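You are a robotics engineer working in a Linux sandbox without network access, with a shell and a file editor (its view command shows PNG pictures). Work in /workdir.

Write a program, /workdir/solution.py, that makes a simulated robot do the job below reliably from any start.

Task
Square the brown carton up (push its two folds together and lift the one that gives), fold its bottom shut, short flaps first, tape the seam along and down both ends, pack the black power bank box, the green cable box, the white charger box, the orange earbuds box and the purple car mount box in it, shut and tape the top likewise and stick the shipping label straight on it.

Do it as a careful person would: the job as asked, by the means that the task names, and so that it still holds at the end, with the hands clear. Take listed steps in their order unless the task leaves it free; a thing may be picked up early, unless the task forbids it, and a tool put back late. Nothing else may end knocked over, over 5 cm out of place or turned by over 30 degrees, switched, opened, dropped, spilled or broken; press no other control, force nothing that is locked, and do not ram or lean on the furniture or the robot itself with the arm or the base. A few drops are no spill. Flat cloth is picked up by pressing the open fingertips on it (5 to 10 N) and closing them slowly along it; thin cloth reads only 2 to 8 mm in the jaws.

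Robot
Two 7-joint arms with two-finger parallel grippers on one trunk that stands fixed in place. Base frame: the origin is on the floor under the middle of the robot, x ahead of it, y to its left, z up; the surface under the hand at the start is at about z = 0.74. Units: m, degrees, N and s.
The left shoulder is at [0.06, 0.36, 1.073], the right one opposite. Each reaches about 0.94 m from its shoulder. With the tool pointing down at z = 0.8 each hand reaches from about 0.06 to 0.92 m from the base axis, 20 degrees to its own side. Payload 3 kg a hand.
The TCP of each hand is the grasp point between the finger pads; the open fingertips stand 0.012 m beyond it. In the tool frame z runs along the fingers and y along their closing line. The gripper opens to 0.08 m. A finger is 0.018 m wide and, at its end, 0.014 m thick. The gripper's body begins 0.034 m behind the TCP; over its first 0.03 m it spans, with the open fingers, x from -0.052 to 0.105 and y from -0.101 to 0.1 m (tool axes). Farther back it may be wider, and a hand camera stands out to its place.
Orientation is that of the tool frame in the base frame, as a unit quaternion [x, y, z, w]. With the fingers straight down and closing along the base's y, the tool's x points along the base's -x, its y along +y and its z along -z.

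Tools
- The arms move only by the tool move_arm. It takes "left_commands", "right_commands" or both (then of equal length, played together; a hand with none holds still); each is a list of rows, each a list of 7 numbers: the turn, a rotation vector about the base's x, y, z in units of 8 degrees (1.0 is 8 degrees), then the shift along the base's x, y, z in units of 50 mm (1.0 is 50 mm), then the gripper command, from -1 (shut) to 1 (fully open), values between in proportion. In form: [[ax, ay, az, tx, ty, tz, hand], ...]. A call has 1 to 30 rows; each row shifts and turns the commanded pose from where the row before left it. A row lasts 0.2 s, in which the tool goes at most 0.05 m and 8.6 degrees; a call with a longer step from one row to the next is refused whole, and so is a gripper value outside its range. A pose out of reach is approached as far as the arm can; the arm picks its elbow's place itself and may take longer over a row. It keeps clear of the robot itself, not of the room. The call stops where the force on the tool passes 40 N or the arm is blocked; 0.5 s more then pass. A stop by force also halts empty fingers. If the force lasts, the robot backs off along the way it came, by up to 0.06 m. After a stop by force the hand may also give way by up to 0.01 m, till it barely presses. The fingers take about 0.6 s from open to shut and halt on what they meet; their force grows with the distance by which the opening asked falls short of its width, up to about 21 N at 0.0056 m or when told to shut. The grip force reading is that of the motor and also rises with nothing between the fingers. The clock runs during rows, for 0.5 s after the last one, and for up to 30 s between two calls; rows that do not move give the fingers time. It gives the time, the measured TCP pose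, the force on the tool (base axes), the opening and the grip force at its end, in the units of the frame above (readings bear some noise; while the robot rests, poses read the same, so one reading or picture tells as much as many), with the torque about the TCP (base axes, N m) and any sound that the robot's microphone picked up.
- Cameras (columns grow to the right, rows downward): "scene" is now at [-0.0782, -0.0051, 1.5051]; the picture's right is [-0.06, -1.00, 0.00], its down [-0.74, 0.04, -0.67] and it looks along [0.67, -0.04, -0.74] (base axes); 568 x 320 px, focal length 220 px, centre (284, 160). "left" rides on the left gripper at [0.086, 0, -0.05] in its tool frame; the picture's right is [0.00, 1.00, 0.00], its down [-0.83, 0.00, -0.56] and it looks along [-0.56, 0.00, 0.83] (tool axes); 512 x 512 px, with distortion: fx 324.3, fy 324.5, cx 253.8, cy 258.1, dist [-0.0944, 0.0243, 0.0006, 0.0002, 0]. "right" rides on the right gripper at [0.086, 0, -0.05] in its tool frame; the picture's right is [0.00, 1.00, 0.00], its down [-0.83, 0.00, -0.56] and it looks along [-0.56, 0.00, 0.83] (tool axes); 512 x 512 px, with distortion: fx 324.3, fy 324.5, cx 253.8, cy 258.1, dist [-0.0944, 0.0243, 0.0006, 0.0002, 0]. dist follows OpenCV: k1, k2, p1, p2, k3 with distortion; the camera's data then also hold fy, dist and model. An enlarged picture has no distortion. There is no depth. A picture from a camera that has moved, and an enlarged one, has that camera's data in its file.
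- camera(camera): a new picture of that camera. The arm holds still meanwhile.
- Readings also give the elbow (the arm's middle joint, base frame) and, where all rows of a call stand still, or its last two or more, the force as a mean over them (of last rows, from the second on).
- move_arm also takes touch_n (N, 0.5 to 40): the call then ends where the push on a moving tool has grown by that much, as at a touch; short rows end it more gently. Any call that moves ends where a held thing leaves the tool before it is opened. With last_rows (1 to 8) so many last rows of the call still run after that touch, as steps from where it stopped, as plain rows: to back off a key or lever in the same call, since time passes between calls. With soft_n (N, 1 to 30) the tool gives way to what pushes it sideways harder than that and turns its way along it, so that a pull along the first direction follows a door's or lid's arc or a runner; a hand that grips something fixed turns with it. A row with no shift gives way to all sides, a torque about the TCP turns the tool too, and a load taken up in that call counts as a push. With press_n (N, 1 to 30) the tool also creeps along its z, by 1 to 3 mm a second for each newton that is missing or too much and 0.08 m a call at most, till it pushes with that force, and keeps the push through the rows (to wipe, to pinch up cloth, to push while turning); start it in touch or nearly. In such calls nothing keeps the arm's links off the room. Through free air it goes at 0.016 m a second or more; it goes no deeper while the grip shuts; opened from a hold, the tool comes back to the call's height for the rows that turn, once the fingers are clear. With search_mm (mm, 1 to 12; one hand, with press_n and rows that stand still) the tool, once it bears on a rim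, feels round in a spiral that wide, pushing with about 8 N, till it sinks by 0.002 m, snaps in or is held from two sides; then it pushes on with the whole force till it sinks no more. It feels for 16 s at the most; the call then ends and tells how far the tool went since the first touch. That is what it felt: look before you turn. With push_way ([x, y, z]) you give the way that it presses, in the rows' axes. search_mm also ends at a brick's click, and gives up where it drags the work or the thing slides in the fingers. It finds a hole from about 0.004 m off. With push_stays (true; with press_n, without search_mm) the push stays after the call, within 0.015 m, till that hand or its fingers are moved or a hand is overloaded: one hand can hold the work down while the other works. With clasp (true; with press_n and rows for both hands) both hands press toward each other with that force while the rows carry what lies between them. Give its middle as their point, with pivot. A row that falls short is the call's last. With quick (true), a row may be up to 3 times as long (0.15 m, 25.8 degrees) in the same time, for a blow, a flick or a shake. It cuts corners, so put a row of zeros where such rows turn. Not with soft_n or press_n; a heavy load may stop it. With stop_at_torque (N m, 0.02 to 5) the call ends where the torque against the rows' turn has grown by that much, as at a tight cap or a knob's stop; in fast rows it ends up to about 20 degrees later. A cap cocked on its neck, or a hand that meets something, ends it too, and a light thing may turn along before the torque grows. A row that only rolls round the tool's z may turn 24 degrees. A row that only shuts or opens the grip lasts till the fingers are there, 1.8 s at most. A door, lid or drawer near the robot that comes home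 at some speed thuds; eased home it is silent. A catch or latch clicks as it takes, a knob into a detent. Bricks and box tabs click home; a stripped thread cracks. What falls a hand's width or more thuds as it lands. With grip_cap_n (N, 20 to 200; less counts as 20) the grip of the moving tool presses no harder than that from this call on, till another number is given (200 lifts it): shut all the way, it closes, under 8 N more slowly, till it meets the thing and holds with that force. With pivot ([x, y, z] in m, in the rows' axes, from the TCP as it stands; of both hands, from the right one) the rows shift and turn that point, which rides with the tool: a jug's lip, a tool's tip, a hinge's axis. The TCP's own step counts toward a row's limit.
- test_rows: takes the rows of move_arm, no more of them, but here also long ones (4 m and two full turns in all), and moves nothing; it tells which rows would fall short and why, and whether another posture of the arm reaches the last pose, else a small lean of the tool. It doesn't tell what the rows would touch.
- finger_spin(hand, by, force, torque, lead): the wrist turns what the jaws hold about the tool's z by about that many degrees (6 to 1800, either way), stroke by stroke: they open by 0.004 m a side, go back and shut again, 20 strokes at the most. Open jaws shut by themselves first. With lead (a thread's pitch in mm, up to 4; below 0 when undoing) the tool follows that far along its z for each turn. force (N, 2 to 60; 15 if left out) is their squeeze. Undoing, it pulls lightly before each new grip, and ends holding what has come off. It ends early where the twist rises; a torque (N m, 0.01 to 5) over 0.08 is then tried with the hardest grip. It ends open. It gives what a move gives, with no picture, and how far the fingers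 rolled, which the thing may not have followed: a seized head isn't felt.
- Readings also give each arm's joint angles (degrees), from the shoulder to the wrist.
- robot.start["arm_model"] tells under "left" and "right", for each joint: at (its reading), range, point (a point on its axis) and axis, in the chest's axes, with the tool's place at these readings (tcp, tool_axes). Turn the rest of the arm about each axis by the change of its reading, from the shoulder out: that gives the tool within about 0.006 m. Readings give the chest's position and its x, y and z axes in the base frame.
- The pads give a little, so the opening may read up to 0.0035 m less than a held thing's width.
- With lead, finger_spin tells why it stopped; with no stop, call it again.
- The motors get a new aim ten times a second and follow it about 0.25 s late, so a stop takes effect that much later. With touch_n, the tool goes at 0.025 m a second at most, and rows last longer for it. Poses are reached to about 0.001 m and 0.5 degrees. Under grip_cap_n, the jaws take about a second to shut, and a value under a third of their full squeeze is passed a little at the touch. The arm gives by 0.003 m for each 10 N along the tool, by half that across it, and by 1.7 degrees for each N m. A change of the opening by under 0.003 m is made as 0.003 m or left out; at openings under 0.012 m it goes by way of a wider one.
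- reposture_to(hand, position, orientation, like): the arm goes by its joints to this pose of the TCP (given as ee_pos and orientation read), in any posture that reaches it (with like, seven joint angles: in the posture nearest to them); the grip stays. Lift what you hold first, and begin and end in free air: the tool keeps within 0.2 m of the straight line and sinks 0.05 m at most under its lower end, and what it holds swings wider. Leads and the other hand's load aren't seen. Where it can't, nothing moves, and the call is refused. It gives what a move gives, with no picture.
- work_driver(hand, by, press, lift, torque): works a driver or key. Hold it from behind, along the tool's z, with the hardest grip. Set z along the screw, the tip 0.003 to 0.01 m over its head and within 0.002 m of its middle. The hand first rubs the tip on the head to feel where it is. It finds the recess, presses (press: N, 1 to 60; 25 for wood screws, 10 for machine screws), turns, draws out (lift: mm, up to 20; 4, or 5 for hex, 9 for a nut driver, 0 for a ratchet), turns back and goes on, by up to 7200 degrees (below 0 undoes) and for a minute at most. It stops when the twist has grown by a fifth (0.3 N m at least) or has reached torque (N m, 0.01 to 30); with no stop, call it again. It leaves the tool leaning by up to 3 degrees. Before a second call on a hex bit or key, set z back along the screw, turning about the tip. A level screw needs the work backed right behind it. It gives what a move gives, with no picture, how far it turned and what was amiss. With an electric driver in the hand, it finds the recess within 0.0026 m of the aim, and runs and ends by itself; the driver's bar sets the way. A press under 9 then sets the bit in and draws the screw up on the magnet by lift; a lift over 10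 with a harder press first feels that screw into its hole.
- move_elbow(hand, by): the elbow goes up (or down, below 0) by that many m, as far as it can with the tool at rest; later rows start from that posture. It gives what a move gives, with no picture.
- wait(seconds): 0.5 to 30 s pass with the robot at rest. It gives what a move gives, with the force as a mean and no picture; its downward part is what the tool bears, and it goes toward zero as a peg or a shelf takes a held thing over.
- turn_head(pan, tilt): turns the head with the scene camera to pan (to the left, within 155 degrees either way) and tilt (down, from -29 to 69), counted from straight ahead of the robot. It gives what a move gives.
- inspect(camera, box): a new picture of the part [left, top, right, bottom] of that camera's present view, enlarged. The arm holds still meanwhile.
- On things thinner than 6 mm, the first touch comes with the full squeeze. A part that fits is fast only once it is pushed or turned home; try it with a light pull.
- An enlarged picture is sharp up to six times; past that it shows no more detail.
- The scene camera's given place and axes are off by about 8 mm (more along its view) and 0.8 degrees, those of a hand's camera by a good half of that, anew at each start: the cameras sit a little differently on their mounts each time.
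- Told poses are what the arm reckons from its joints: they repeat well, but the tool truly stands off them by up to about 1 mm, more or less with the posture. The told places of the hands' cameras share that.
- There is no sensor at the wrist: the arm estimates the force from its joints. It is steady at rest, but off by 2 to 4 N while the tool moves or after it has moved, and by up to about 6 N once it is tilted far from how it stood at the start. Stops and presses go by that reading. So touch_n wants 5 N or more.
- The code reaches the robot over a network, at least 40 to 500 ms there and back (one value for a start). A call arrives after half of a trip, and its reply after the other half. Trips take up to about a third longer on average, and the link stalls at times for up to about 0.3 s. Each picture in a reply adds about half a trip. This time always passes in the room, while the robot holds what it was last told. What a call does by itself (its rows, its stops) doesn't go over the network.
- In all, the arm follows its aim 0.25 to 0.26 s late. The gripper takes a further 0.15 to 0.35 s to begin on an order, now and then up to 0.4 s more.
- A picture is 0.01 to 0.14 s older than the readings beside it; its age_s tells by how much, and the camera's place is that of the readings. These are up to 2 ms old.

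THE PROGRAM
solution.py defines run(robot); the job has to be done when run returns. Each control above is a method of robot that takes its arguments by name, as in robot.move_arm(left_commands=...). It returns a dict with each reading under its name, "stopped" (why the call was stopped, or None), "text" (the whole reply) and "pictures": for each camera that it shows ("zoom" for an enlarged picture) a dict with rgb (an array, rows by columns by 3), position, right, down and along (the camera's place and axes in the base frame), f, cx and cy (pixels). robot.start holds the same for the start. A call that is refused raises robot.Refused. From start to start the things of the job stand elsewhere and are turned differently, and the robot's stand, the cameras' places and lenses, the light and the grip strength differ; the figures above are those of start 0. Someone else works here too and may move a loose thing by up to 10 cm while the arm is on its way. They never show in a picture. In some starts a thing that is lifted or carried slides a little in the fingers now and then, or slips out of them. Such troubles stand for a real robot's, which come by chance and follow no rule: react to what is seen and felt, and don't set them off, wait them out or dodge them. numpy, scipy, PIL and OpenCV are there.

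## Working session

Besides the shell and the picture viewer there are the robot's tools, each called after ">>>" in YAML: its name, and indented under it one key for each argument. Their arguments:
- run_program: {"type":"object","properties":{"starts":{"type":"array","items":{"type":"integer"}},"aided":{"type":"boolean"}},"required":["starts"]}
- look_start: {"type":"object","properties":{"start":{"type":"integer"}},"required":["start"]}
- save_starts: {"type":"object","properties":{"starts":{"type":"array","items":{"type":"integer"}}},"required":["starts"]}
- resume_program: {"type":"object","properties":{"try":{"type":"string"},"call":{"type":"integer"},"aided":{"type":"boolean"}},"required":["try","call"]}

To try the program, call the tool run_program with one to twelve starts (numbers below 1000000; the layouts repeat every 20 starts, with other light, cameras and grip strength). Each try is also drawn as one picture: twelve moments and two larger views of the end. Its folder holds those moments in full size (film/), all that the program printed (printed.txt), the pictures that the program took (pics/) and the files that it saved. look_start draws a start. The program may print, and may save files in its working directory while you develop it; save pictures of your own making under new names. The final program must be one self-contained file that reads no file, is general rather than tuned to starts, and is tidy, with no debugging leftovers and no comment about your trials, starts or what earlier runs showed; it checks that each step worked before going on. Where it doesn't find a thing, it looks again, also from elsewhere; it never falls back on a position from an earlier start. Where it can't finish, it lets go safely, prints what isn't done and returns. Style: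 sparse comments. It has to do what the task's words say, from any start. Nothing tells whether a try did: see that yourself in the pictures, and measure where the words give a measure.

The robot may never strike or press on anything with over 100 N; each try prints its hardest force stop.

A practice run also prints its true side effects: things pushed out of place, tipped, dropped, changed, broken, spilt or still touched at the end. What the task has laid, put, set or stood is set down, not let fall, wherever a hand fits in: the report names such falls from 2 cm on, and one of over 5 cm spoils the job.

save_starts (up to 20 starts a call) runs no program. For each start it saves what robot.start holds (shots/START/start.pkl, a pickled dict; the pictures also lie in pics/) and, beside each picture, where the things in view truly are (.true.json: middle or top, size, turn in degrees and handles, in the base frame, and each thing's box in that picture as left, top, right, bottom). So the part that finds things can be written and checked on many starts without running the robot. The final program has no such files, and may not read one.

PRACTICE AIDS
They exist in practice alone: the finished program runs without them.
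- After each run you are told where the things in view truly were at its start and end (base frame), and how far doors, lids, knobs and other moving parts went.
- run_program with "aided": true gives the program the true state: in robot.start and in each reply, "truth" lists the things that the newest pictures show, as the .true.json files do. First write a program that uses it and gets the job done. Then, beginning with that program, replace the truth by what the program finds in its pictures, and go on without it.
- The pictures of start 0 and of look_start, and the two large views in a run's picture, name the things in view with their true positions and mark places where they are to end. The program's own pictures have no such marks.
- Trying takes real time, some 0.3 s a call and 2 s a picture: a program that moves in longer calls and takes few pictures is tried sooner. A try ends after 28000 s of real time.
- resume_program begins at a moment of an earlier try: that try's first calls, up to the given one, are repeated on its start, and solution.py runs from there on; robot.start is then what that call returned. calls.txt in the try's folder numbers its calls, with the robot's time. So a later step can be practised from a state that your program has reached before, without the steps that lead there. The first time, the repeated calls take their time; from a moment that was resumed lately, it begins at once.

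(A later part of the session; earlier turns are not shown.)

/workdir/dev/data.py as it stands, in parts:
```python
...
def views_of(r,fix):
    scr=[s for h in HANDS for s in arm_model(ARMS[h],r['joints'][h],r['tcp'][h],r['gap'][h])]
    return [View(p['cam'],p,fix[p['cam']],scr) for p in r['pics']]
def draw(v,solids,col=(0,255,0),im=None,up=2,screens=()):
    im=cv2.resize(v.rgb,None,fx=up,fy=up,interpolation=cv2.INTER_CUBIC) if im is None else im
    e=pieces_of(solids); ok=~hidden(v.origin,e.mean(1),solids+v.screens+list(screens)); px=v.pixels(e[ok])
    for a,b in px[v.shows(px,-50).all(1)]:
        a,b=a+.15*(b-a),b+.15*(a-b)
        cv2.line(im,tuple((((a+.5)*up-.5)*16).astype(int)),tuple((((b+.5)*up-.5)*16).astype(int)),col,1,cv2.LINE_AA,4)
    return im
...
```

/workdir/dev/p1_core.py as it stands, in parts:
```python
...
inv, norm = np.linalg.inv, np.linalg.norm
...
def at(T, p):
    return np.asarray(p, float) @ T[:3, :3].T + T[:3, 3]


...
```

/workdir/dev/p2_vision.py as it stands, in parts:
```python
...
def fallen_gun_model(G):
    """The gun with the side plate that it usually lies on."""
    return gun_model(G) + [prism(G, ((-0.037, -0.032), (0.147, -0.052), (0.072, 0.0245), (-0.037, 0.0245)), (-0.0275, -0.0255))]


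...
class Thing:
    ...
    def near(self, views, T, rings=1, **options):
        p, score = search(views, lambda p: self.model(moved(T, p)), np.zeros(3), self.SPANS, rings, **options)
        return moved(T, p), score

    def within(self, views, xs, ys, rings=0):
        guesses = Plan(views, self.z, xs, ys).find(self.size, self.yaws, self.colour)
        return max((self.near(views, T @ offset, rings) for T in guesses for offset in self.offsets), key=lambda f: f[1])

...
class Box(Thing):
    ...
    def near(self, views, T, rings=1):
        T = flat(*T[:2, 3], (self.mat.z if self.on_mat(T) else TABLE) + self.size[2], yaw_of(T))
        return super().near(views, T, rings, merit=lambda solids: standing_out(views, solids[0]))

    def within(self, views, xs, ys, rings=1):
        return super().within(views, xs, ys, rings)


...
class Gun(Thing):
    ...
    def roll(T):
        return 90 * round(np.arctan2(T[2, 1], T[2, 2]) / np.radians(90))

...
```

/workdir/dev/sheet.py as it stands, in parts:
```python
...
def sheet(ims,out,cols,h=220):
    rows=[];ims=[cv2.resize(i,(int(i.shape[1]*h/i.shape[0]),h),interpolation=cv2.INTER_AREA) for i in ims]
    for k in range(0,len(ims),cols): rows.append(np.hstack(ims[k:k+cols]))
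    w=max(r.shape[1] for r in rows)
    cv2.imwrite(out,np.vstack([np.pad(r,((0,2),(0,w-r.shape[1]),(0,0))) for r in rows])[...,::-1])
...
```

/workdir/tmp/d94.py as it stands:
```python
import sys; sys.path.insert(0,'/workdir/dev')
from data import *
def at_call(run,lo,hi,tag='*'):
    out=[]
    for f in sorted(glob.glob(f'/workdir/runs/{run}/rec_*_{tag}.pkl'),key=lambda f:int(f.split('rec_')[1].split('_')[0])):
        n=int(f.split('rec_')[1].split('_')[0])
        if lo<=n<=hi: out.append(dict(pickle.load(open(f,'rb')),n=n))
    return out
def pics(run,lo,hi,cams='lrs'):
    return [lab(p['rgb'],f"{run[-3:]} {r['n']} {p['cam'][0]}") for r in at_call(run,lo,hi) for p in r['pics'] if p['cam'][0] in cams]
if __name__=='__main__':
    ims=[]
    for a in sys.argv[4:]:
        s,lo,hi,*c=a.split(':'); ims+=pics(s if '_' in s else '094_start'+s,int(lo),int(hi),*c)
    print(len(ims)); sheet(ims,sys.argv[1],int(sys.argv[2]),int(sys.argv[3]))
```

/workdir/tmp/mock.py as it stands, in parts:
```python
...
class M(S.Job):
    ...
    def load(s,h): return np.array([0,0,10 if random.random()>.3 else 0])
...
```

```bash
cd /workdir; cat dev/p4_dev.py; cat dev/build.py; cat tmp/mock.py
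```

```text
# ---- practice only: logging
import pickle, sys, time, traceback


def traced(name):
    def method(self, *a, **k):
        self.log('=====', name, getattr(a[0], 'name', '') if a else '', f'#{self.calls}', time.strftime('%H:%M:%S'))
        if name in ('square_up', 'shut_bottom', 'seal', 'flip', 'pack', 'shut_top', 'stick_label'):
            self.save(f'{self.calls}')
        self.stage = name
        try:
            return getattr(super(Logged, self), name)(*a, **k)
        except Exception as e:
            if not hasattr(e, 'told'):
                e.told = True
                self.log('   !!', name, repr(e)[:200], '' if isinstance(e, Stuck) else traceback.format_exc()[-900:])
            raise
    return method


class Logged(Job):
    def __init__(self, robot):
        self.calls, self.truth, self.stage, self.pics = 0, {}, '', []
        self.file = open('log.txt', 'a')
        self.note(robot.start)
        super().__init__(robot)

    def log(self, *a):
        print(*a, file=self.file, flush=True)

    def note(self, r):
        for t in r.get('truth') or []:
            self.truth[t['name']] = dict(t, call=self.calls)

    def save(self, name):
        d = {k: v for k, v in self.__dict__.items() if k not in ('robot', 'arms', 'file', 'mat', 'blank', 'gun', 'label', 'boxes', 'head', 'pics', 'now', 'box')}
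        pickle.dump((d, [t.place for t in (self.mat, self.blank, self.gun, self.label, *self.boxes)]), open(f'ck_{name}.pkl', 'wb'))

    def call(self, name, **kw):
        try:
            r = super().call(name, **kw)
        except Stuck as e:
            self.log('   !!', e)
            raise
        self.calls += 1
        self.note(r)
        if name in ('camera', 'inspect'):
            self.pics.append(dict(list(r['pictures'].values())[0], cam=kw['camera']))
        if name == 'reposture_to':
            self.log(f'#{self.calls} repose', kw['hand'], np.round(kw['like']).astype(int).tolist(), np.round(self.joints(kw['hand'])).astype(int).tolist(), r['stopped'])
        extra = {k: str(v)[:150] for k, v in r.items() if not k.startswith(('left_', 'right_', 'chest', 'head', 'left joints', 'right joints', 'stopped in', 'stops so'))
                 and k not in ('time', 'text', 'pictures', 'truth', 'heard', 'camera', 'zoom') and v}
        if extra:
            self.log('   extra', extra)
        if r.get('heard') and not set(r['heard'].replace(',', ' ').split()) <= {'rip', 'snap'}:
            self.log(f"   !! #{self.calls} heard {r['heard']}")
        return r

    def move(self, left=None, right=None, **kw):
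        ways = {h: w[-1] if isinstance(w, list) else w for h, w in zip(HANDS, (left, right)) if w is not None}
        for h in kw.get('grip') or {}:
            ways.setdefault(h, self.cmd[h])
        idle, failed = dict(self.idle), True
        try:
            super().move(left, right, **kw)
            failed = False
        finally:
            f = sys._getframe(1)
            while f.f_code.co_name in ('pairs', 'one', 'go', 'grip', 'track', 'move'):
                f = f.f_back
            o = f"#{self.calls} t{self.now['time']:.0f} {f.f_code.co_name}:{f.f_lineno}"
            for h, goal in ways.items():
                T = self.tcp(h)
                e = np.round((T - goal)[:3, 3] * 1000).astype(int)
                F = np.array(self.now[h + '_contact_force']) - idle[h]
                o += f" | {h[0]} {np.round(T[:3, 3], 3).tolist()} e{e.tolist()} {apart(T, goal)[1]:.0f}d F{np.round(F, 1).tolist()} g{self.gap(h) * 1000:.1f}"
                if 'grip_cap_n' in kw:
                    o += f" N{self.now[h + '_grasp_force']}"
                if kw.get('free') or failed:
                    o += ' q' + str(np.round(self.joints(h)).astype(int).tolist())
            if self.stage == 'open_blank' and self.true('brown carton left wall', 2):
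                o += f" tube {self.true('brown carton left wall', 2).get('now')}"
            self.log(o.replace(', ', ','), self.heard.strip())

    def track(self, *marks, **kw):
        heard = super().track(*marks, **kw)
        self.log(f"      mark {np.round(self.mark, 4).tolist()} M{self.now['right_moment'][1]} tw{self.twist():.1f} {heard}")
        return heard

    def look(self, *hands, **kw):
        first, self.pics = self.calls, []
        views = super().look(*hands, **kw)
        f = sys._getframe(1)
        pickle.dump(dict(tag=f.f_code.co_name, stage=self.stage, pics=self.pics, truth={n: t for n, t in self.truth.items() if t['call'] > first},
                         tcp={h: self.tcp(h) for h in HANDS}, joints={h: self.joints(h) for h in HANDS}, gap={h: self.gap(h) for h in HANDS},
                         fix=self.fix, guess=getattr(self, 'K', None), flaps=list(getattr(self, 'flaps', [])), held=getattr(self, 'held', None),
                         droop=getattr(self, 'droop', None), places={t.name: t.place for t in (self.mat, self.blank, self.gun, self.label, *self.boxes)}),
                    open(f'rec_{first:03d}_{f.f_code.co_name}.pkl', 'wb'))
        return views

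    def true(self, name, since=8):
        t = self.truth.get({'flat carton': 'brown carton', 'tape gun': 'red tape gun', 'label': 'shipping label', 'mat': 'picking mat'}.get(name, name))
        return t if t and t['call'] > self.calls - since else None

    def tell(self, thing, since=8):
        t, T = self.true(thing.name, since), thing.place
        if T is None:
            return f'{thing.name} none'
        o = f'{thing.name.split()[0]} {np.round(T[:2, 3], 3).tolist()} {yaw_of(T):.0f} s{getattr(thing, "score", 0):.2f}'
        if t:
            o += f" err {np.round((T[:2, 3] - t['centre'][:2]) * 1000).astype(int).tolist()} {(yaw_of(T) - t['yaw'] + 45) % 90 - 45:.1f} t{t['tilt']}"
        return o.replace(', ', ',')

    def take_stock(self, views):
        try:
            super().take_stock(views)
        finally:
            for t in (self.mat, self.blank, self.gun, self.label, *self.boxes):
                self.log('   stock', self.tell(t, 99))
            self.log('   stock', getattr(self, 'edge', None), getattr(self, 'bound', None))

    def see(self, thing, *hands, **kw):
        old = thing.place
        try:
            return super().see(thing, *hands, **kw)
        finally:
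            self.log('   saw', self.tell(thing), '' if close(old, thing.place, 0.015, 8) else '!! moved %.3f %.0f' % apart(old, thing.place))

    def is_still_there(self, thing, h):
        ok = super().is_still_there(thing, h)
        self.log('   still', self.tell(thing), '' if ok else '!! no')
        return ok

    def see_tube(self, T):
        found = super().see_tube(T)
        self.log('   tube', np.round((found - T)[:2, 3], 4), round(yaw_of(found) - yaw_of(T), 1))
        return found

    def see_carton(self, *a, **k):
        old, first = self.K, self.calls
        views = super().see_carton(*a, **k)
        o = f'   carton {np.round(self.K[:2, 3], 3).tolist()} {yaw_of(self.K):.1f} flaps {np.round(self.flaps).astype(int).tolist()} looks {len(views)}'
        seen = {n: t for n, t in self.truth.items() if t['call'] > first}
        if 'brown carton inside' in seen:
            t = seen['brown carton inside']
            D = inv(flat(*t['top'][:2], 0, (t['yaw'] + 90) % 180 - 90)) @ self.K
            o += f' err {np.round(D[:2, 3] * 1000).astype(int).tolist()} {yaw_of(D):.1f}'
        flaps = [None] * 4
        for n, f in seen.items():
            if n.endswith('flap') and ('bottom' in n) == (self.K[2, 3] > 0.88):
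                c = at(inv(self.K), f.get('centre', f.get('top')))
                flaps[(0 if c[1] > 0 else 1) if 'back' in n or 'front' in n else (2 if c[0] < 0 else 3)] = round(f['now'])
        self.log((o + (f' true {flaps}' if seen else '')).replace(', ', ','), '' if close(old, self.K, 0.02, 6) else '!! moved %.3f %.0f' % apart(old, self.K))
        return views

    def see_held_gun(self):
        super().see_held_gun()
        o, t = f'   held {np.round(self.held * 1000, 1).tolist()} {self.droop:.1f}', self.true('tape gun', 3)
        if t:
            T, c, h = self.tcp('right'), np.array(t['centre']), np.array(t['handles'][0])
            v = T[:3, 1]
            u = unit(c - h - 0.0164 * v)
            for _ in range(3):
                v = unit(v - u * (u @ v))
                u = unit(c - h - 0.0164 * v)
            v = unit(v - u * (u @ v))
            g = inv(pose(c, np.column_stack([u, v, np.cross(u, v)]))) @ T
            o += f' true {np.round(g[:3, 3] * 1000, 1).tolist()} {np.degrees(np.arcsin(g[0, 2])):.1f}'
        self.log(o)

    def sees_inside(self, box):
        ok, t = super().sees_inside(box), self.true(box.name)
        self.log('   inside', box.colour, '' if ok else '!! no',
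                 (np.round(at(inv(self.K), t['centre']) + 0.095 * Z, 3).tolist(), round(t['yaw'] - yaw_of(self.K)), t['tilt']) if t else '')
        return ok

    def see_tape(self):
        shut, spots = super().see_tape()
        self.log('   tape', shut, ''.join('.x'[int(k)] for k in spots), '' if all(spots) else '!!')
        return shut, spots

    def see_held_label(self, S):
        off, t = super().see_held_label(S), self.true('label')
        self.log('   label off', np.round(off[:2, 3], 3), round(yaw_of(off), 1), (np.round(at(inv(S), t['centre']), 3), round(t['yaw'] + 90 - yaw_of(S), 1)) if t else '')
        return off

    def find(self, thing, h):
        try:
            return super().find(thing, h)
        finally:
            if thing is self.gun:
                t = self.true('tape gun')
                self.log('   gun', np.round(thing.place[:3, 3], 3).tolist(), round(yaw_of(thing.place)), 'roll', Gun.roll(thing.place), round(getattr(thing, 'score', 0), 2),
                         t and (t['centre'], t['handles'], t['tilt']))


for _name in ('sort_out regrip right_gun fetch_back start_over survey square_up open_blank shut_bottom fold_shorts fold_longs seal take_gun tape_far_end make_room tape_near_end stow_gun '
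              'flip splay pack shut_top unsplay take_label stick_label let_go step_back').split():
    setattr(Logged, _name, traced(_name))
_take = Thing.take


def _scored(self, place, score):
    self.score = score
    return _take(self, place, score)


Thing.take, Job = _scored, Logged
import sys
parts=[open(f'/workdir/dev/{p}.py').read() for p in ('p1_core','p2_vision','p3_job')]
strip=lambda s:s.split('\n',2)[2]
p2,p3=strip(parts[1]),strip(parts[2])
c2,r2=p2.split('\n\n\n',1); c3,r3=p3.split('\n\n\n',1)
head,r1=parts[0].split('\n\n\n',1)
s=head+'\n\n'+c2+'\n'+c3+'\n\n\n'+r1+'\n\n'+r2+'\n\n'+r3
if 'dev' in sys.argv: s+=open('/workdir/dev/p4_dev.py').read()
if 'drill' in sys.argv: s+=open('/workdir/dev/p5_drill.py').read()
open('/workdir/solution.py','w').write(s); compile(s,'s','exec'); print(len(s.split('\n')),'lines')
import sys,pickle,random,os; sys.path.insert(0,'/workdir'); os.chdir('/tmp')
import solution as S
from solution import *
s0=pickle.load(open('/workdir/shots/0/start.pkl','rb'))
P=float(sys.argv[1])
class R:
    class Refused(Exception): pass
    def __init__(s):
        s.start=s0; s.now={k:v for k,v in s0.items() if k not in('pictures','text')}; s.n=0; s.rows=0
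        s.arms={h:Arm(s0['arm_model'][h],pose(s0['chest position'],np.array(s0['chest axes']).T)) for h in HANDS}
    def put(s,h,T,seed=None):
        s.now[h+'_ee_pos']=T[:3,3].tolist(); s.now[h+'_orientation']=Rotation.from_matrix(T[:3,:3]).as_quat().tolist()
        q,m=s.arms[h].solve(T,s.now[h+'_joint angles'] if seed is None else seed); s.now[h+'_joint angles']=q.tolist()
        if m>.004 and not P: print('unreach',h,T[:3,3].round(3),round(m,3),q.round(),s.arms[h].posture(T).round(),s.arms[h].reaches(T),[f.name for f in __import__('traceback').extract_stack()][-7:-3])
    def move_arm(s,**k):
        s.n+=1; s.now=dict(s.now,stopped=None,heard='rip' if random.random()>P*10 else None)
        assert len({len(k[h+'_commands']) for h in HANDS if h+'_commands' in k})==1
        for h in HANDS:
            T=pose(s.now[h+'_ee_pos'],Rotation.from_quat(s.now[h+'_orientation']).as_matrix())
            for i,r in enumerate(k.get(h+'_commands',[])):
                assert norm(r[3:6])<=1.0001 and norm(r[:3])<=1.075 and abs(r[6])<=1,r
                T=pose(T[:3,3]+np.array(r[3:6])*.05,Rotation.from_rotvec(np.array(r[:3])*8,degrees=True).as_matrix()@T[:3,:3]); s.now[h+'_finger_gap']=(r[6]+1)*.04
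                if i%5==4: s.put(h,T)
            if h+'_commands' in k: s.put(h,T)
        if random.random()<P: s.now['stopped']='mock'
        return s.now
    def reposture_to(s,hand,position,orientation,like):
        s.now=dict(s.now); s.put(hand,pose(position,Rotation.from_quat(orientation).as_matrix()),like); return s.now
class M(S.Job):
    def look(s,*a,**k): return []
    def take_stock(s,v):
        s.edge=e=float(os.environ.get('E',.38)); d=float(os.environ.get('D',.05)); s.bound=.19+d; s.lane=np.clip(0,s.bound-.27,s.bound-.21)
        s.mat.place=flat(e+.205,.305+d,.748,0); s.blank.place=flat(e+.16,.04+d,.74,5); s.gun.home=s.gun.place=flat(e+.2,-.33+d,.769,8); s.label.place=flat(e+.2,-.5+d,.815,0)
        for b,(x,y) in zip(s.boxes,((.11,.25),(.2,.36),(.23,.25),(.31,.36),(.33,.25))): b.home=b.place=flat(e+x,y+d,.748+b.size[2],random.choice((0,180)))
    def see(s,t,*a,**k):
        if random.random()<P*3: raise Stuck('unseen')
        return t.place
    def find(s,t,h):
        if t is s.gun and random.random()<P*20:
            roll,pitch,hh=random.choice(Gun.RESTS); t.place=flat(s.gun.home[0,3]+.03,s.gun.home[1,3]+.04,TABLE+hh,random.uniform(-60,60))@pose(R=turn(Y,-pitch)@turn(X,roll))@pose([.06,.0165,0])
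        elif t is s.gun and s.gun.place[2,2]<.999: t.place=s.gun.home
        return s.see(t)
    def is_still_there(s,*a): return random.random()>P*10
    def scan(s,h,c): return [],0,0
    def see_tube(s,T): return T
    def see_carton(s,*e,**k): s.flaps=list(np.r_[e,s.flaps[len(e):]]); return []
    def see_held_gun(s): s.droop=5 if random.random()<.3 else -9
    def sees_inside(s,*a): return random.random()>P*10
    def see_tape(s):
        s.go(s.K @ pose([0.095, 0.12, 0.08], aim(-Z, X + 0.7 * Y)), over=s.K[2, 3] + 0.16); s.park('left')
        return random.random()>P*30,[random.random()>P*40]*4
    def see_held_label(s,S): return pose()
    def see_stuck_label(s,S): pass
    def holds(s,h,w): return s.opening[h]==0 and random.random()>P*5
    def bear(s,h,T,*a): s.one(h,T)
    def squeeze(s,a): return 9
    def load(s,h): return np.array([0,0,10 if random.random()>.3 else 0])
S.Job=M
S.Box.within=lambda b,*a: (flat(.6,.33,.748+b.size[2],random.uniform(-90,90)),1+random.random())
for seed in range(int(sys.argv[2])):
    random.seed(seed); r=R(); S.run(r); print(seed,r.n)
```

```bash
cd /workdir/tmp; cat g94.py; grep -n "gun \[" ../runs/094_start14[02456]/log.txt ../runs/094_start149/log.txt ../runs/094_start150/log.txt | grep -v "roll 0" | cut -c1-220 | head -50
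```

```text
from d94 import *
ims=[]
for run,lo,hi in (('094_start140',203,203),('094_start140',207,207),('094_start142',285,285)):
    r=at_call(run,lo,hi)[0]; vs=views_of(r,r['fix']); t=r['truth']['red tape gun']; print(t)
    c,h=np.array(t['centre']),np.array(t['handles'][0]); u=unit(c-h)
    for _ in range(4):
        v=unit(np.cross(-Z,u)); u=unit(c-h-0.0164*v)
    G=pose(c,np.column_stack([u,v,np.cross(u,v)]))
    U,V=np.meshgrid(np.arange(-.08,.17,.0005),np.arange(-.08,.08,.0005))
    for w in vs[:1]:
        im=show(w.sample(w.pixels(at(G,np.dstack([U,V,np.full_like(U,-.027)]))))).copy()
        for x in range(0,500,40): cv2.line(im,(x,0),(x,320),(0,255,0) if x!=160 else (0,0,255),1)
        for y in range(0,320,40): cv2.line(im,(0,y),(500,y),(0,255,0) if y!=160 else (0,0,255),1)
        ims.append(im)
sheet(ims,'a.png',2,400)
../runs/094_start140/log.txt:210:   gun [0.565, -0.35, 0.768] -24 roll 180 0.6 ([0.566, -0.349, 0.767], [[0.487, -0.297, 0.761]], 176)
../runs/094_start140/log.txt:213:   gun [0.564, -0.349, 0.768] -23 roll 180 0.66 ([0.566, -0.349, 0.767], [[0.487, -0.297, 0.761]], 176)
../runs/094_start140/log.txt:220:   gun [0.568, -0.348, 0.767] -25 roll 180 0.64 ([0.569, -0.348, 0.767], [[0.491, -0.293, 0.761]], 176)
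../runs/094_start140/log.txt:227:   gun [0.566, -0.347, 0.769] -26 roll 180 0.63 ([0.569, -0.347, 0.767], [[0.493, -0.291, 0.761]], 176)
../runs/094_start140/log.txt:234:   gun [0.568, -0.346, 0.769] -28 roll 180 0.65 ([0.57, -0.346, 0.767], [[0.495, -0.288, 0.761]], 176)
../runs/094_start140/log.txt:241:   gun [0.568, -0.346, 0.769] -28 roll 180 0.63 ([0.57, -0.346, 0.767], [[0.495, -0.288, 0.761]], 176)
../runs/094_start140/log.txt:275:   gun [0.568, -0.346, 0.769] -28 roll 180 0.63 ([0.571, -0.346, 0.767], [[0.496, -0.287, 0.761]], 176)
../runs/094_start140/log.txt:282:   gun [0.57, -0.345, 0.769] -29 roll 180 0.64 ([0.572, -0.345, 0.767], [[0.498, -0.286, 0.761]], 176)
../runs/094_start140/log.txt:289:   gun [0.569, -0.345, 0.77] -29 roll 180 0.63 ([0.572, -0.345, 0.767], [[0.498, -0.285, 0.761]], 176)
../runs/094_start140/log.txt:296:   gun [0.57, -0.344, 0.769] -29 roll 180 0.64 ([0.572, -0.344, 0.767], [[0.5, -0.284, 0.761]], 176)
../runs/094_start140/log.txt:303:   gun [0.57, -0.344, 0.769] -30 roll 180 0.62 ([0.572, -0.344, 0.767], [[0.5, -0.283, 0.761]], 176)
../runs/094_start140/log.txt:310:   gun [0.57, -0.344, 0.769] -30 roll 180 0.63 ([0.573, -0.344, 0.767], [[0.5, -0.283, 0.761]], 176)
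../runs/094_start140/log.txt:320:   gun [0.572, -0.345, 0.768] -30 roll 180 0.6 ([0.573, -0.344, 0.767], [[0.501, -0.282, 0.761]], 176)
../runs/094_start140/log.txt:323:   gun [0.57, -0.344, 0.769] -30 roll 180 0.64 ([0.573, -0.344, 0.767], [[0.501, -0.282, 0.761]], 176)
../runs/094_start140/log.txt:330:   gun [0.571, -0.343, 0.769] -30 roll 180 0.64 ([0.574, -0.343, 0.767], [[0.502, -0.281, 0.761]], 176)
../runs/094_start140/log.txt:337:   gun [0.572, -0.343, 0.769] -31 roll 180 0.64 ([0.574, -0.343, 0.767], [[0.503, -0.28, 0.761]], 176)
../runs/094_start140/log.txt:344:   gun [0.573, -0.342, 0.769] -32 roll 180 0.67 ([0.575, -0.342, 0.767], [[0.505, -0.279, 0.761]], 176)
../runs/094_start140/log.txt:351:   gun [0.572, -0.342, 0.769] -32 roll 180 0.66 ([0.575, -0.342, 0.767], [[0.505, -0.278, 0.761]], 176)
../runs/094_start140/log.txt:358:   gun [0.573, -0.341, 0.769] -33 roll 180 0.65 ([0.576, -0.342, 0.767], [[0.507, -0.276, 0.761]], 176)
../runs/094_start140/log.txt:366:   gun [0.575, -0.342, 0.768] -33 roll 180 0.6 ([0.576, -0.341, 0.767], [[0.507, -0.276, 0.761]], 176)
../runs/094_start140/log.txt:369:   gun [0.574, -0.341, 0.769] -33 roll 180 0.66 ([0.576, -0.341, 0.767], [[0.507, -0.276, 0.761]], 176)
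../runs/094_start140/log.txt:376:   gun [0.575, -0.341, 0.769] -34 roll 180 0.65 ([0.577, -0.341, 0.767], [[0.51, -0.274, 0.761]], 176)
../runs/094_start140/log.txt:383:   gun [0.575, -0.34, 0.769] -35 roll 180 0.65 ([0.577, -0.341, 0.767], [[0.511, -0.273, 0.761]], 176)
../runs/094_start140/log.txt:390:   gun [0.575, -0.34, 0.769] -35 roll 180 0.66 ([0.578, -0.34, 0.767], [[0.511, -0.273, 0.761]], 176)
../runs/094_start140/log.txt:397:   gun [0.576, -0.339, 0.769] -37 roll 180 0.63 ([0.579, -0.34, 0.767], [[0.514, -0.27, 0.761]], 176)
../runs/094_start140/log.txt:404:   gun [0.577, -0.339, 0.769] -37 roll 180 0.62 ([0.579, -0.34, 0.767], [[0.514, -0.27, 0.761]], 176)
../runs/094_start140/log.txt:412:   gun [0.578, -0.341, 0.768] -37 roll 180 0.58 ([0.579, -0.34, 0.767], [[0.514, -0.27, 0.761]], 176)
../runs/094_start140/log.txt:415:   gun [0.578, -0.34, 0.768] -37 roll 180 0.63 ([0.579, -0.34, 0.767], [[0.514, -0.27, 0.761]], 176)
../runs/094_start140/log.txt:422:   gun [0.578, -0.338, 0.769] -37 roll 180 0.66 ([0.58, -0.339, 0.767], [[0.516, -0.268, 0.761]], 176)
../runs/094_start140/log.txt:429:   gun [0.579, -0.337, 0.769] -39 roll 180 0.63 ([0.581, -0.338, 0.767], [[0.52, -0.266, 0.761]], 176)
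../runs/094_start140/log.txt:436:   gun [0.58, -0.337, 0.769] -39 roll 180 0.63 ([0.582, -0.338, 0.767], [[0.521, -0.265, 0.761]], 176)
../runs/094_start140/log.txt:443:   gun [0.581, -0.337, 0.769] -41 roll 180 0.63 ([0.583, -0.337, 0.767], [[0.523, -0.263, 0.761]], 176)
../runs/094_start140/log.txt:450:   gun [0.581, -0.336, 0.769] -42 roll 180 0.62 ([0.583, -0.337, 0.767], [[0.525, -0.262, 0.761]], 176)
../runs/094_start140/log.txt:459:   gun [0.584, -0.338, 0.767] -42 roll 180 0.57 ([0.584, -0.336, 0.767], [[0.526, -0.261, 0.761]], 176)
../runs/094_start140/log.txt:462:   gun [0.582, -0.336, 0.769] -42 roll 180 0.6 ([0.584, -0.336, 0.767], [[0.526, -0.261, 0.761]], 176)
../runs/094_start140/log.txt:469:   gun [0.583, -0.336, 0.769] -43 roll 180 0.61 ([0.585, -0.336, 0.767], [[0.529, -0.259, 0.761]], 176)
../runs/094_start140/log.txt:476:   gun [0.583, -0.336, 0.769] -43 roll 180 0.6 ([0.585, -0.336, 0.767], [[0.529, -0.259, 0.761]], 176)
../runs/094_start140/log.txt:483:   gun [0.584, -0.335, 0.768] -43 roll 180 0.6 ([0.585, -0.335, 0.767], [[0.53, -0.259, 0.761]], 176)
../runs/094_start140/log.txt:490:   gun [0.584, -0.335, 0.768] -44 roll 180 0.6 ([0.586, -0.335, 0.767], [[0.53, -0.258, 0.761]], 176)
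../runs/094_start140/log.txt:497:   gun [0.584, -0.335, 0.769] -44 roll 180 0.6 ([0.586, -0.335, 0.767], [[0.53, -0.258, 0.761]], 176)
../runs/094_start140/log.txt:505:   gun [0.585, -0.337, 0.767] -44 roll 180 0.56 ([0.586, -0.335, 0.767], [[0.531, -0.258, 0.761]], 176)
../runs/094_start140/log.txt:508:   gun [0.584, -0.335, 0.768] -44 roll 180 0.6 ([0.586, -0.335, 0.767], [[0.531, -0.258, 0.761]], 176)
../runs/094_start140/log.txt:515:   gun [0.586, -0.335, 0.767] -44 roll 180 0.6 ([0.586, -0.335, 0.767], [[0.531, -0.257, 0.761]], 176)
../runs/094_start140/log.txt:522:   gun [0.586, -0.334, 0.769] -46 roll 180 0.61 ([0.587, -0.335, 0.767], [[0.534, -0.256, 0.761]], 176)
../runs/094_start140/log.txt:529:   gun [0.586, -0.334, 0.768] -46 roll 180 0.59 ([0.587, -0.334, 0.767], [[0.535, -0.256, 0.761]], 176)
../runs/094_start140/log.txt:536:   gun [0.586, -0.334, 0.769] -46 roll 180 0.6 ([0.588, -0.334, 0.767], [[0.536, -0.255, 0.761]], 176)
../runs/094_start140/log.txt:543:   gun [0.587, -0.333, 0.769] -47 roll 180 0.56 ([0.589, -0.334, 0.767], [[0.539, -0.253, 0.761]], 176)
../runs/094_start140/log.txt:554:   gun [0.589, -0.334, 0.767] -47 roll 180 0.58 ([0.589, -0.334, 0.767], [[0.539, -0.253, 0.761]], 176)
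../runs/094_start140/log.txt:561:   gun [0.588, -0.333, 0.769] -49 roll 180 0.59 ([0.59, -0.333, 0.767], [[0.542, -0.251, 0.761]], 176)
../runs/094_start140/log.txt:568:   gun [0.589, -0.334, 0.768] -49 roll 180 0.58 ([0.591, -0.333, 0.767], [[0.542, -0.251, 0.761]], 176)
```

```bash
cd /workdir/tmp; cat > g96.py <<'EOF'
from d94 import *
from multiprocessing import Pool
def gerr(G,t):
    c,h=np.array(t['centre']),np.array(t['handles'][0])
    return np.round((G[:3,3]-c)*1000).astype(int).tolist(), np.round((at(G,[-0.0925,-0.0165,0])-h)*1000).astype(int).tolist()
def cases():
    out=[]
    for s in range(140,152):
        run=f'094_start{s}'; last=None
        fs=sorted(glob.glob(f'/workdir/runs/{run}/rec_*_see.pkl'),key=lambda f:int(f.split('rec_')[1].split('_')[0]))
        for f in fs:
            r=pickle.load(open(f,'rb')); t=r['truth'].get('red tape gun')
            if not t or 'right' not in [p['cam'] for p in r['pics']] or r['stage'] in('open_blank','take_label'): continue
            if last is None or norm(np.subtract(t['centre'],last['centre']))>.03 or abs(t['tilt']-last['tilt'])>15:
                if last is not None and (t['tilt']>10 or norm(np.subtract(t['centre'][:2],home[:2]))>.03): out.append((run,int(f.split('rec_')[1].split('_')[0])))
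                if last is None: home=t['centre']
                last=t
    return out
def one(c):
    run,n=c; R=at_call(run,n,n+2,'see'); vs=[v for r in R for v in views_of(r,r['fix'])]; t=R[0]['truth']['red tape gun']
    g=Gun(); g.place=P=R[0]['places']['tape gun']; t0=time.time()
    x,y=P[:2,3]; reach=.26
    a=g.near(vs,P); b=g.within(vs,(x-reach,x+reach),(y-reach,y+reach))
    return f"{run[-3:]} {n} v{len(vs)} true {t['centre']} tilt {t['tilt']} | near {a[1]:.2f} {gerr(a[0],t)[0]} | within {b[1]:.2f} roll {Gun.roll(b[0])} {gerr(b[0],t)} {time.time()-t0:.0f}s"
if __name__=='__main__':
    cs=cases(); print(len(cs))
    with Pool(2) as P:
        for o in P.imap(one,cs): print(o,flush=True)
EOF
time timeout 560 python3 g96.py
```

```text
12
140 203 v3 true [0.566, -0.349, 0.767] tilt 176 | near 0.09 [64, 32, 2] | within 0.72 roll 180 ([-1, 0, 1], [-1, -1, 1]) 1s
140 580 v3 true [0.592, -0.333, 0.767] tilt 176 | near 0.65 [-1, 0, 2] | within 0.65 roll 180 ([-1, 0, 2], [-1, -1, 2]) 3s
142 209 v3 true [0.65, -0.187, 0.769] tilt 0 | near 0.29 [0, -36, 0] | within 0.74 roll 0 ([1, 0, 0], [1, -1, 0]) 1s
142 276 v3 true [0.67, -0.098, 0.767] tilt 176 | near 0.67 [-1, 1, 1] | within 0.67 roll 180 ([0, 1, 1], [0, 1, 0]) 3s
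142 301 v2 true [0.562, -0.153, 0.789] tilt 90 | near 0.59 [1, 1, 1] | within 0.58 roll -90 ([1, 0, 1], [2, 1, 0]) 3s
143 208 v3 true [0.638, -0.345, 0.769] tilt 0 | near 0.25 [-4, -39, 0] | within 0.72 roll 0 ([1, 0, 0], [2, -1, 0]) 1s
144 210 v3 true [0.746, -0.148, 0.799] tilt 90 | near 0.05 [-74, -70, -30] | within 0.47 roll -90 ([-26, -2, 3], [-28, 3, 13]) 3s
146 209 v3 true [0.725, -0.142, 0.827] tilt 90 | near 0.03 [-47, -72, -58] | within 0.60 roll -90 ([51, -7, 0], [53, -7, -2]) 3s
148 352 v2 true [0.68, -0.111, 0.769] tilt 0 | near 0.82 [0, 1, 0] | within 0.83 roll 0 ([82, 154, 0], [-10, -11, 0]) 0s
149 273 v3 true [0.73, -0.115, 0.789] tilt 90 | near 0.69 [1, 1, 1] | within 0.61 roll -90 ([5, 0, 1], [3, 0, -2]) 3s
149 726 v3 true [0.701, -0.125, 0.789] tilt 90 | near 0.68 [1, 1, 0] | within 0.67 roll -90 ([1, 1, 0], [-1, 1, -1]) 3s
151 254 v3 true [0.694, -0.148, 0.789] tilt 90 | near 0.37 [3, 0, -4] | within 0.68 roll -90 ([-2, 2, 2], [-4, 2, 1]) 3s
real	0m16.774s
user	0m27.438s
sys	0m0.597s
```

```bash
cd /workdir/tmp; cat > g97.py <<'EOF'
from d94 import *
ims=[]
for run,n in (('094_start146',209),('094_start148',352),('094_start144',210)):
    R=at_call(run,n,n+2,'see'); vs=[v for r in R for v in views_of(r,r['fix'])]; t=R[0]['truth']['red tape gun']; print(t)
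    g=Gun(); P=R[0]['places']['tape gun']; x,y=P[:2,3]; reach=.26
    b=g.within(vs,(x-reach,x+reach),(y-reach,y+reach))
    ims+=[draw(v,fallen_gun_model(b[0]),up=1) for v in vs]+[np.zeros((100,100,3),np.uint8)]*(3-len(vs))
sheet(ims,'a.png',3,420)
EOF
python3 g97.py
```

```text
{'name': 'red tape gun', 'centre': [0.725, -0.142, 0.827], 'size': [0.307, 0.125, 0.058], 'yaw': 172.0, 'tilt': 90, 'foot_top_z': [0.671, 0.983], 'handles': [[0.774, -0.148, 0.908]], 'call': 211}
{'name': 'red tape gun', 'centre': [0.68, -0.111, 0.769], 'size': [0.307, 0.125, 0.058], 'yaw': -129.0, 'tilt': 0, 'foot_top_z': [0.74, 0.798], 'handles': [[0.726, -0.028, 0.769]], 'call': 354}
{'name': 'red tape gun', 'centre': [0.746, -0.148, 0.799], 'size': [0.307, 0.125, 0.058], 'yaw': -176.0, 'tilt': 90, 'foot_top_z': [0.718, 0.879], 'handles': [[0.84, -0.141, 0.805]], 'call': 212}
```

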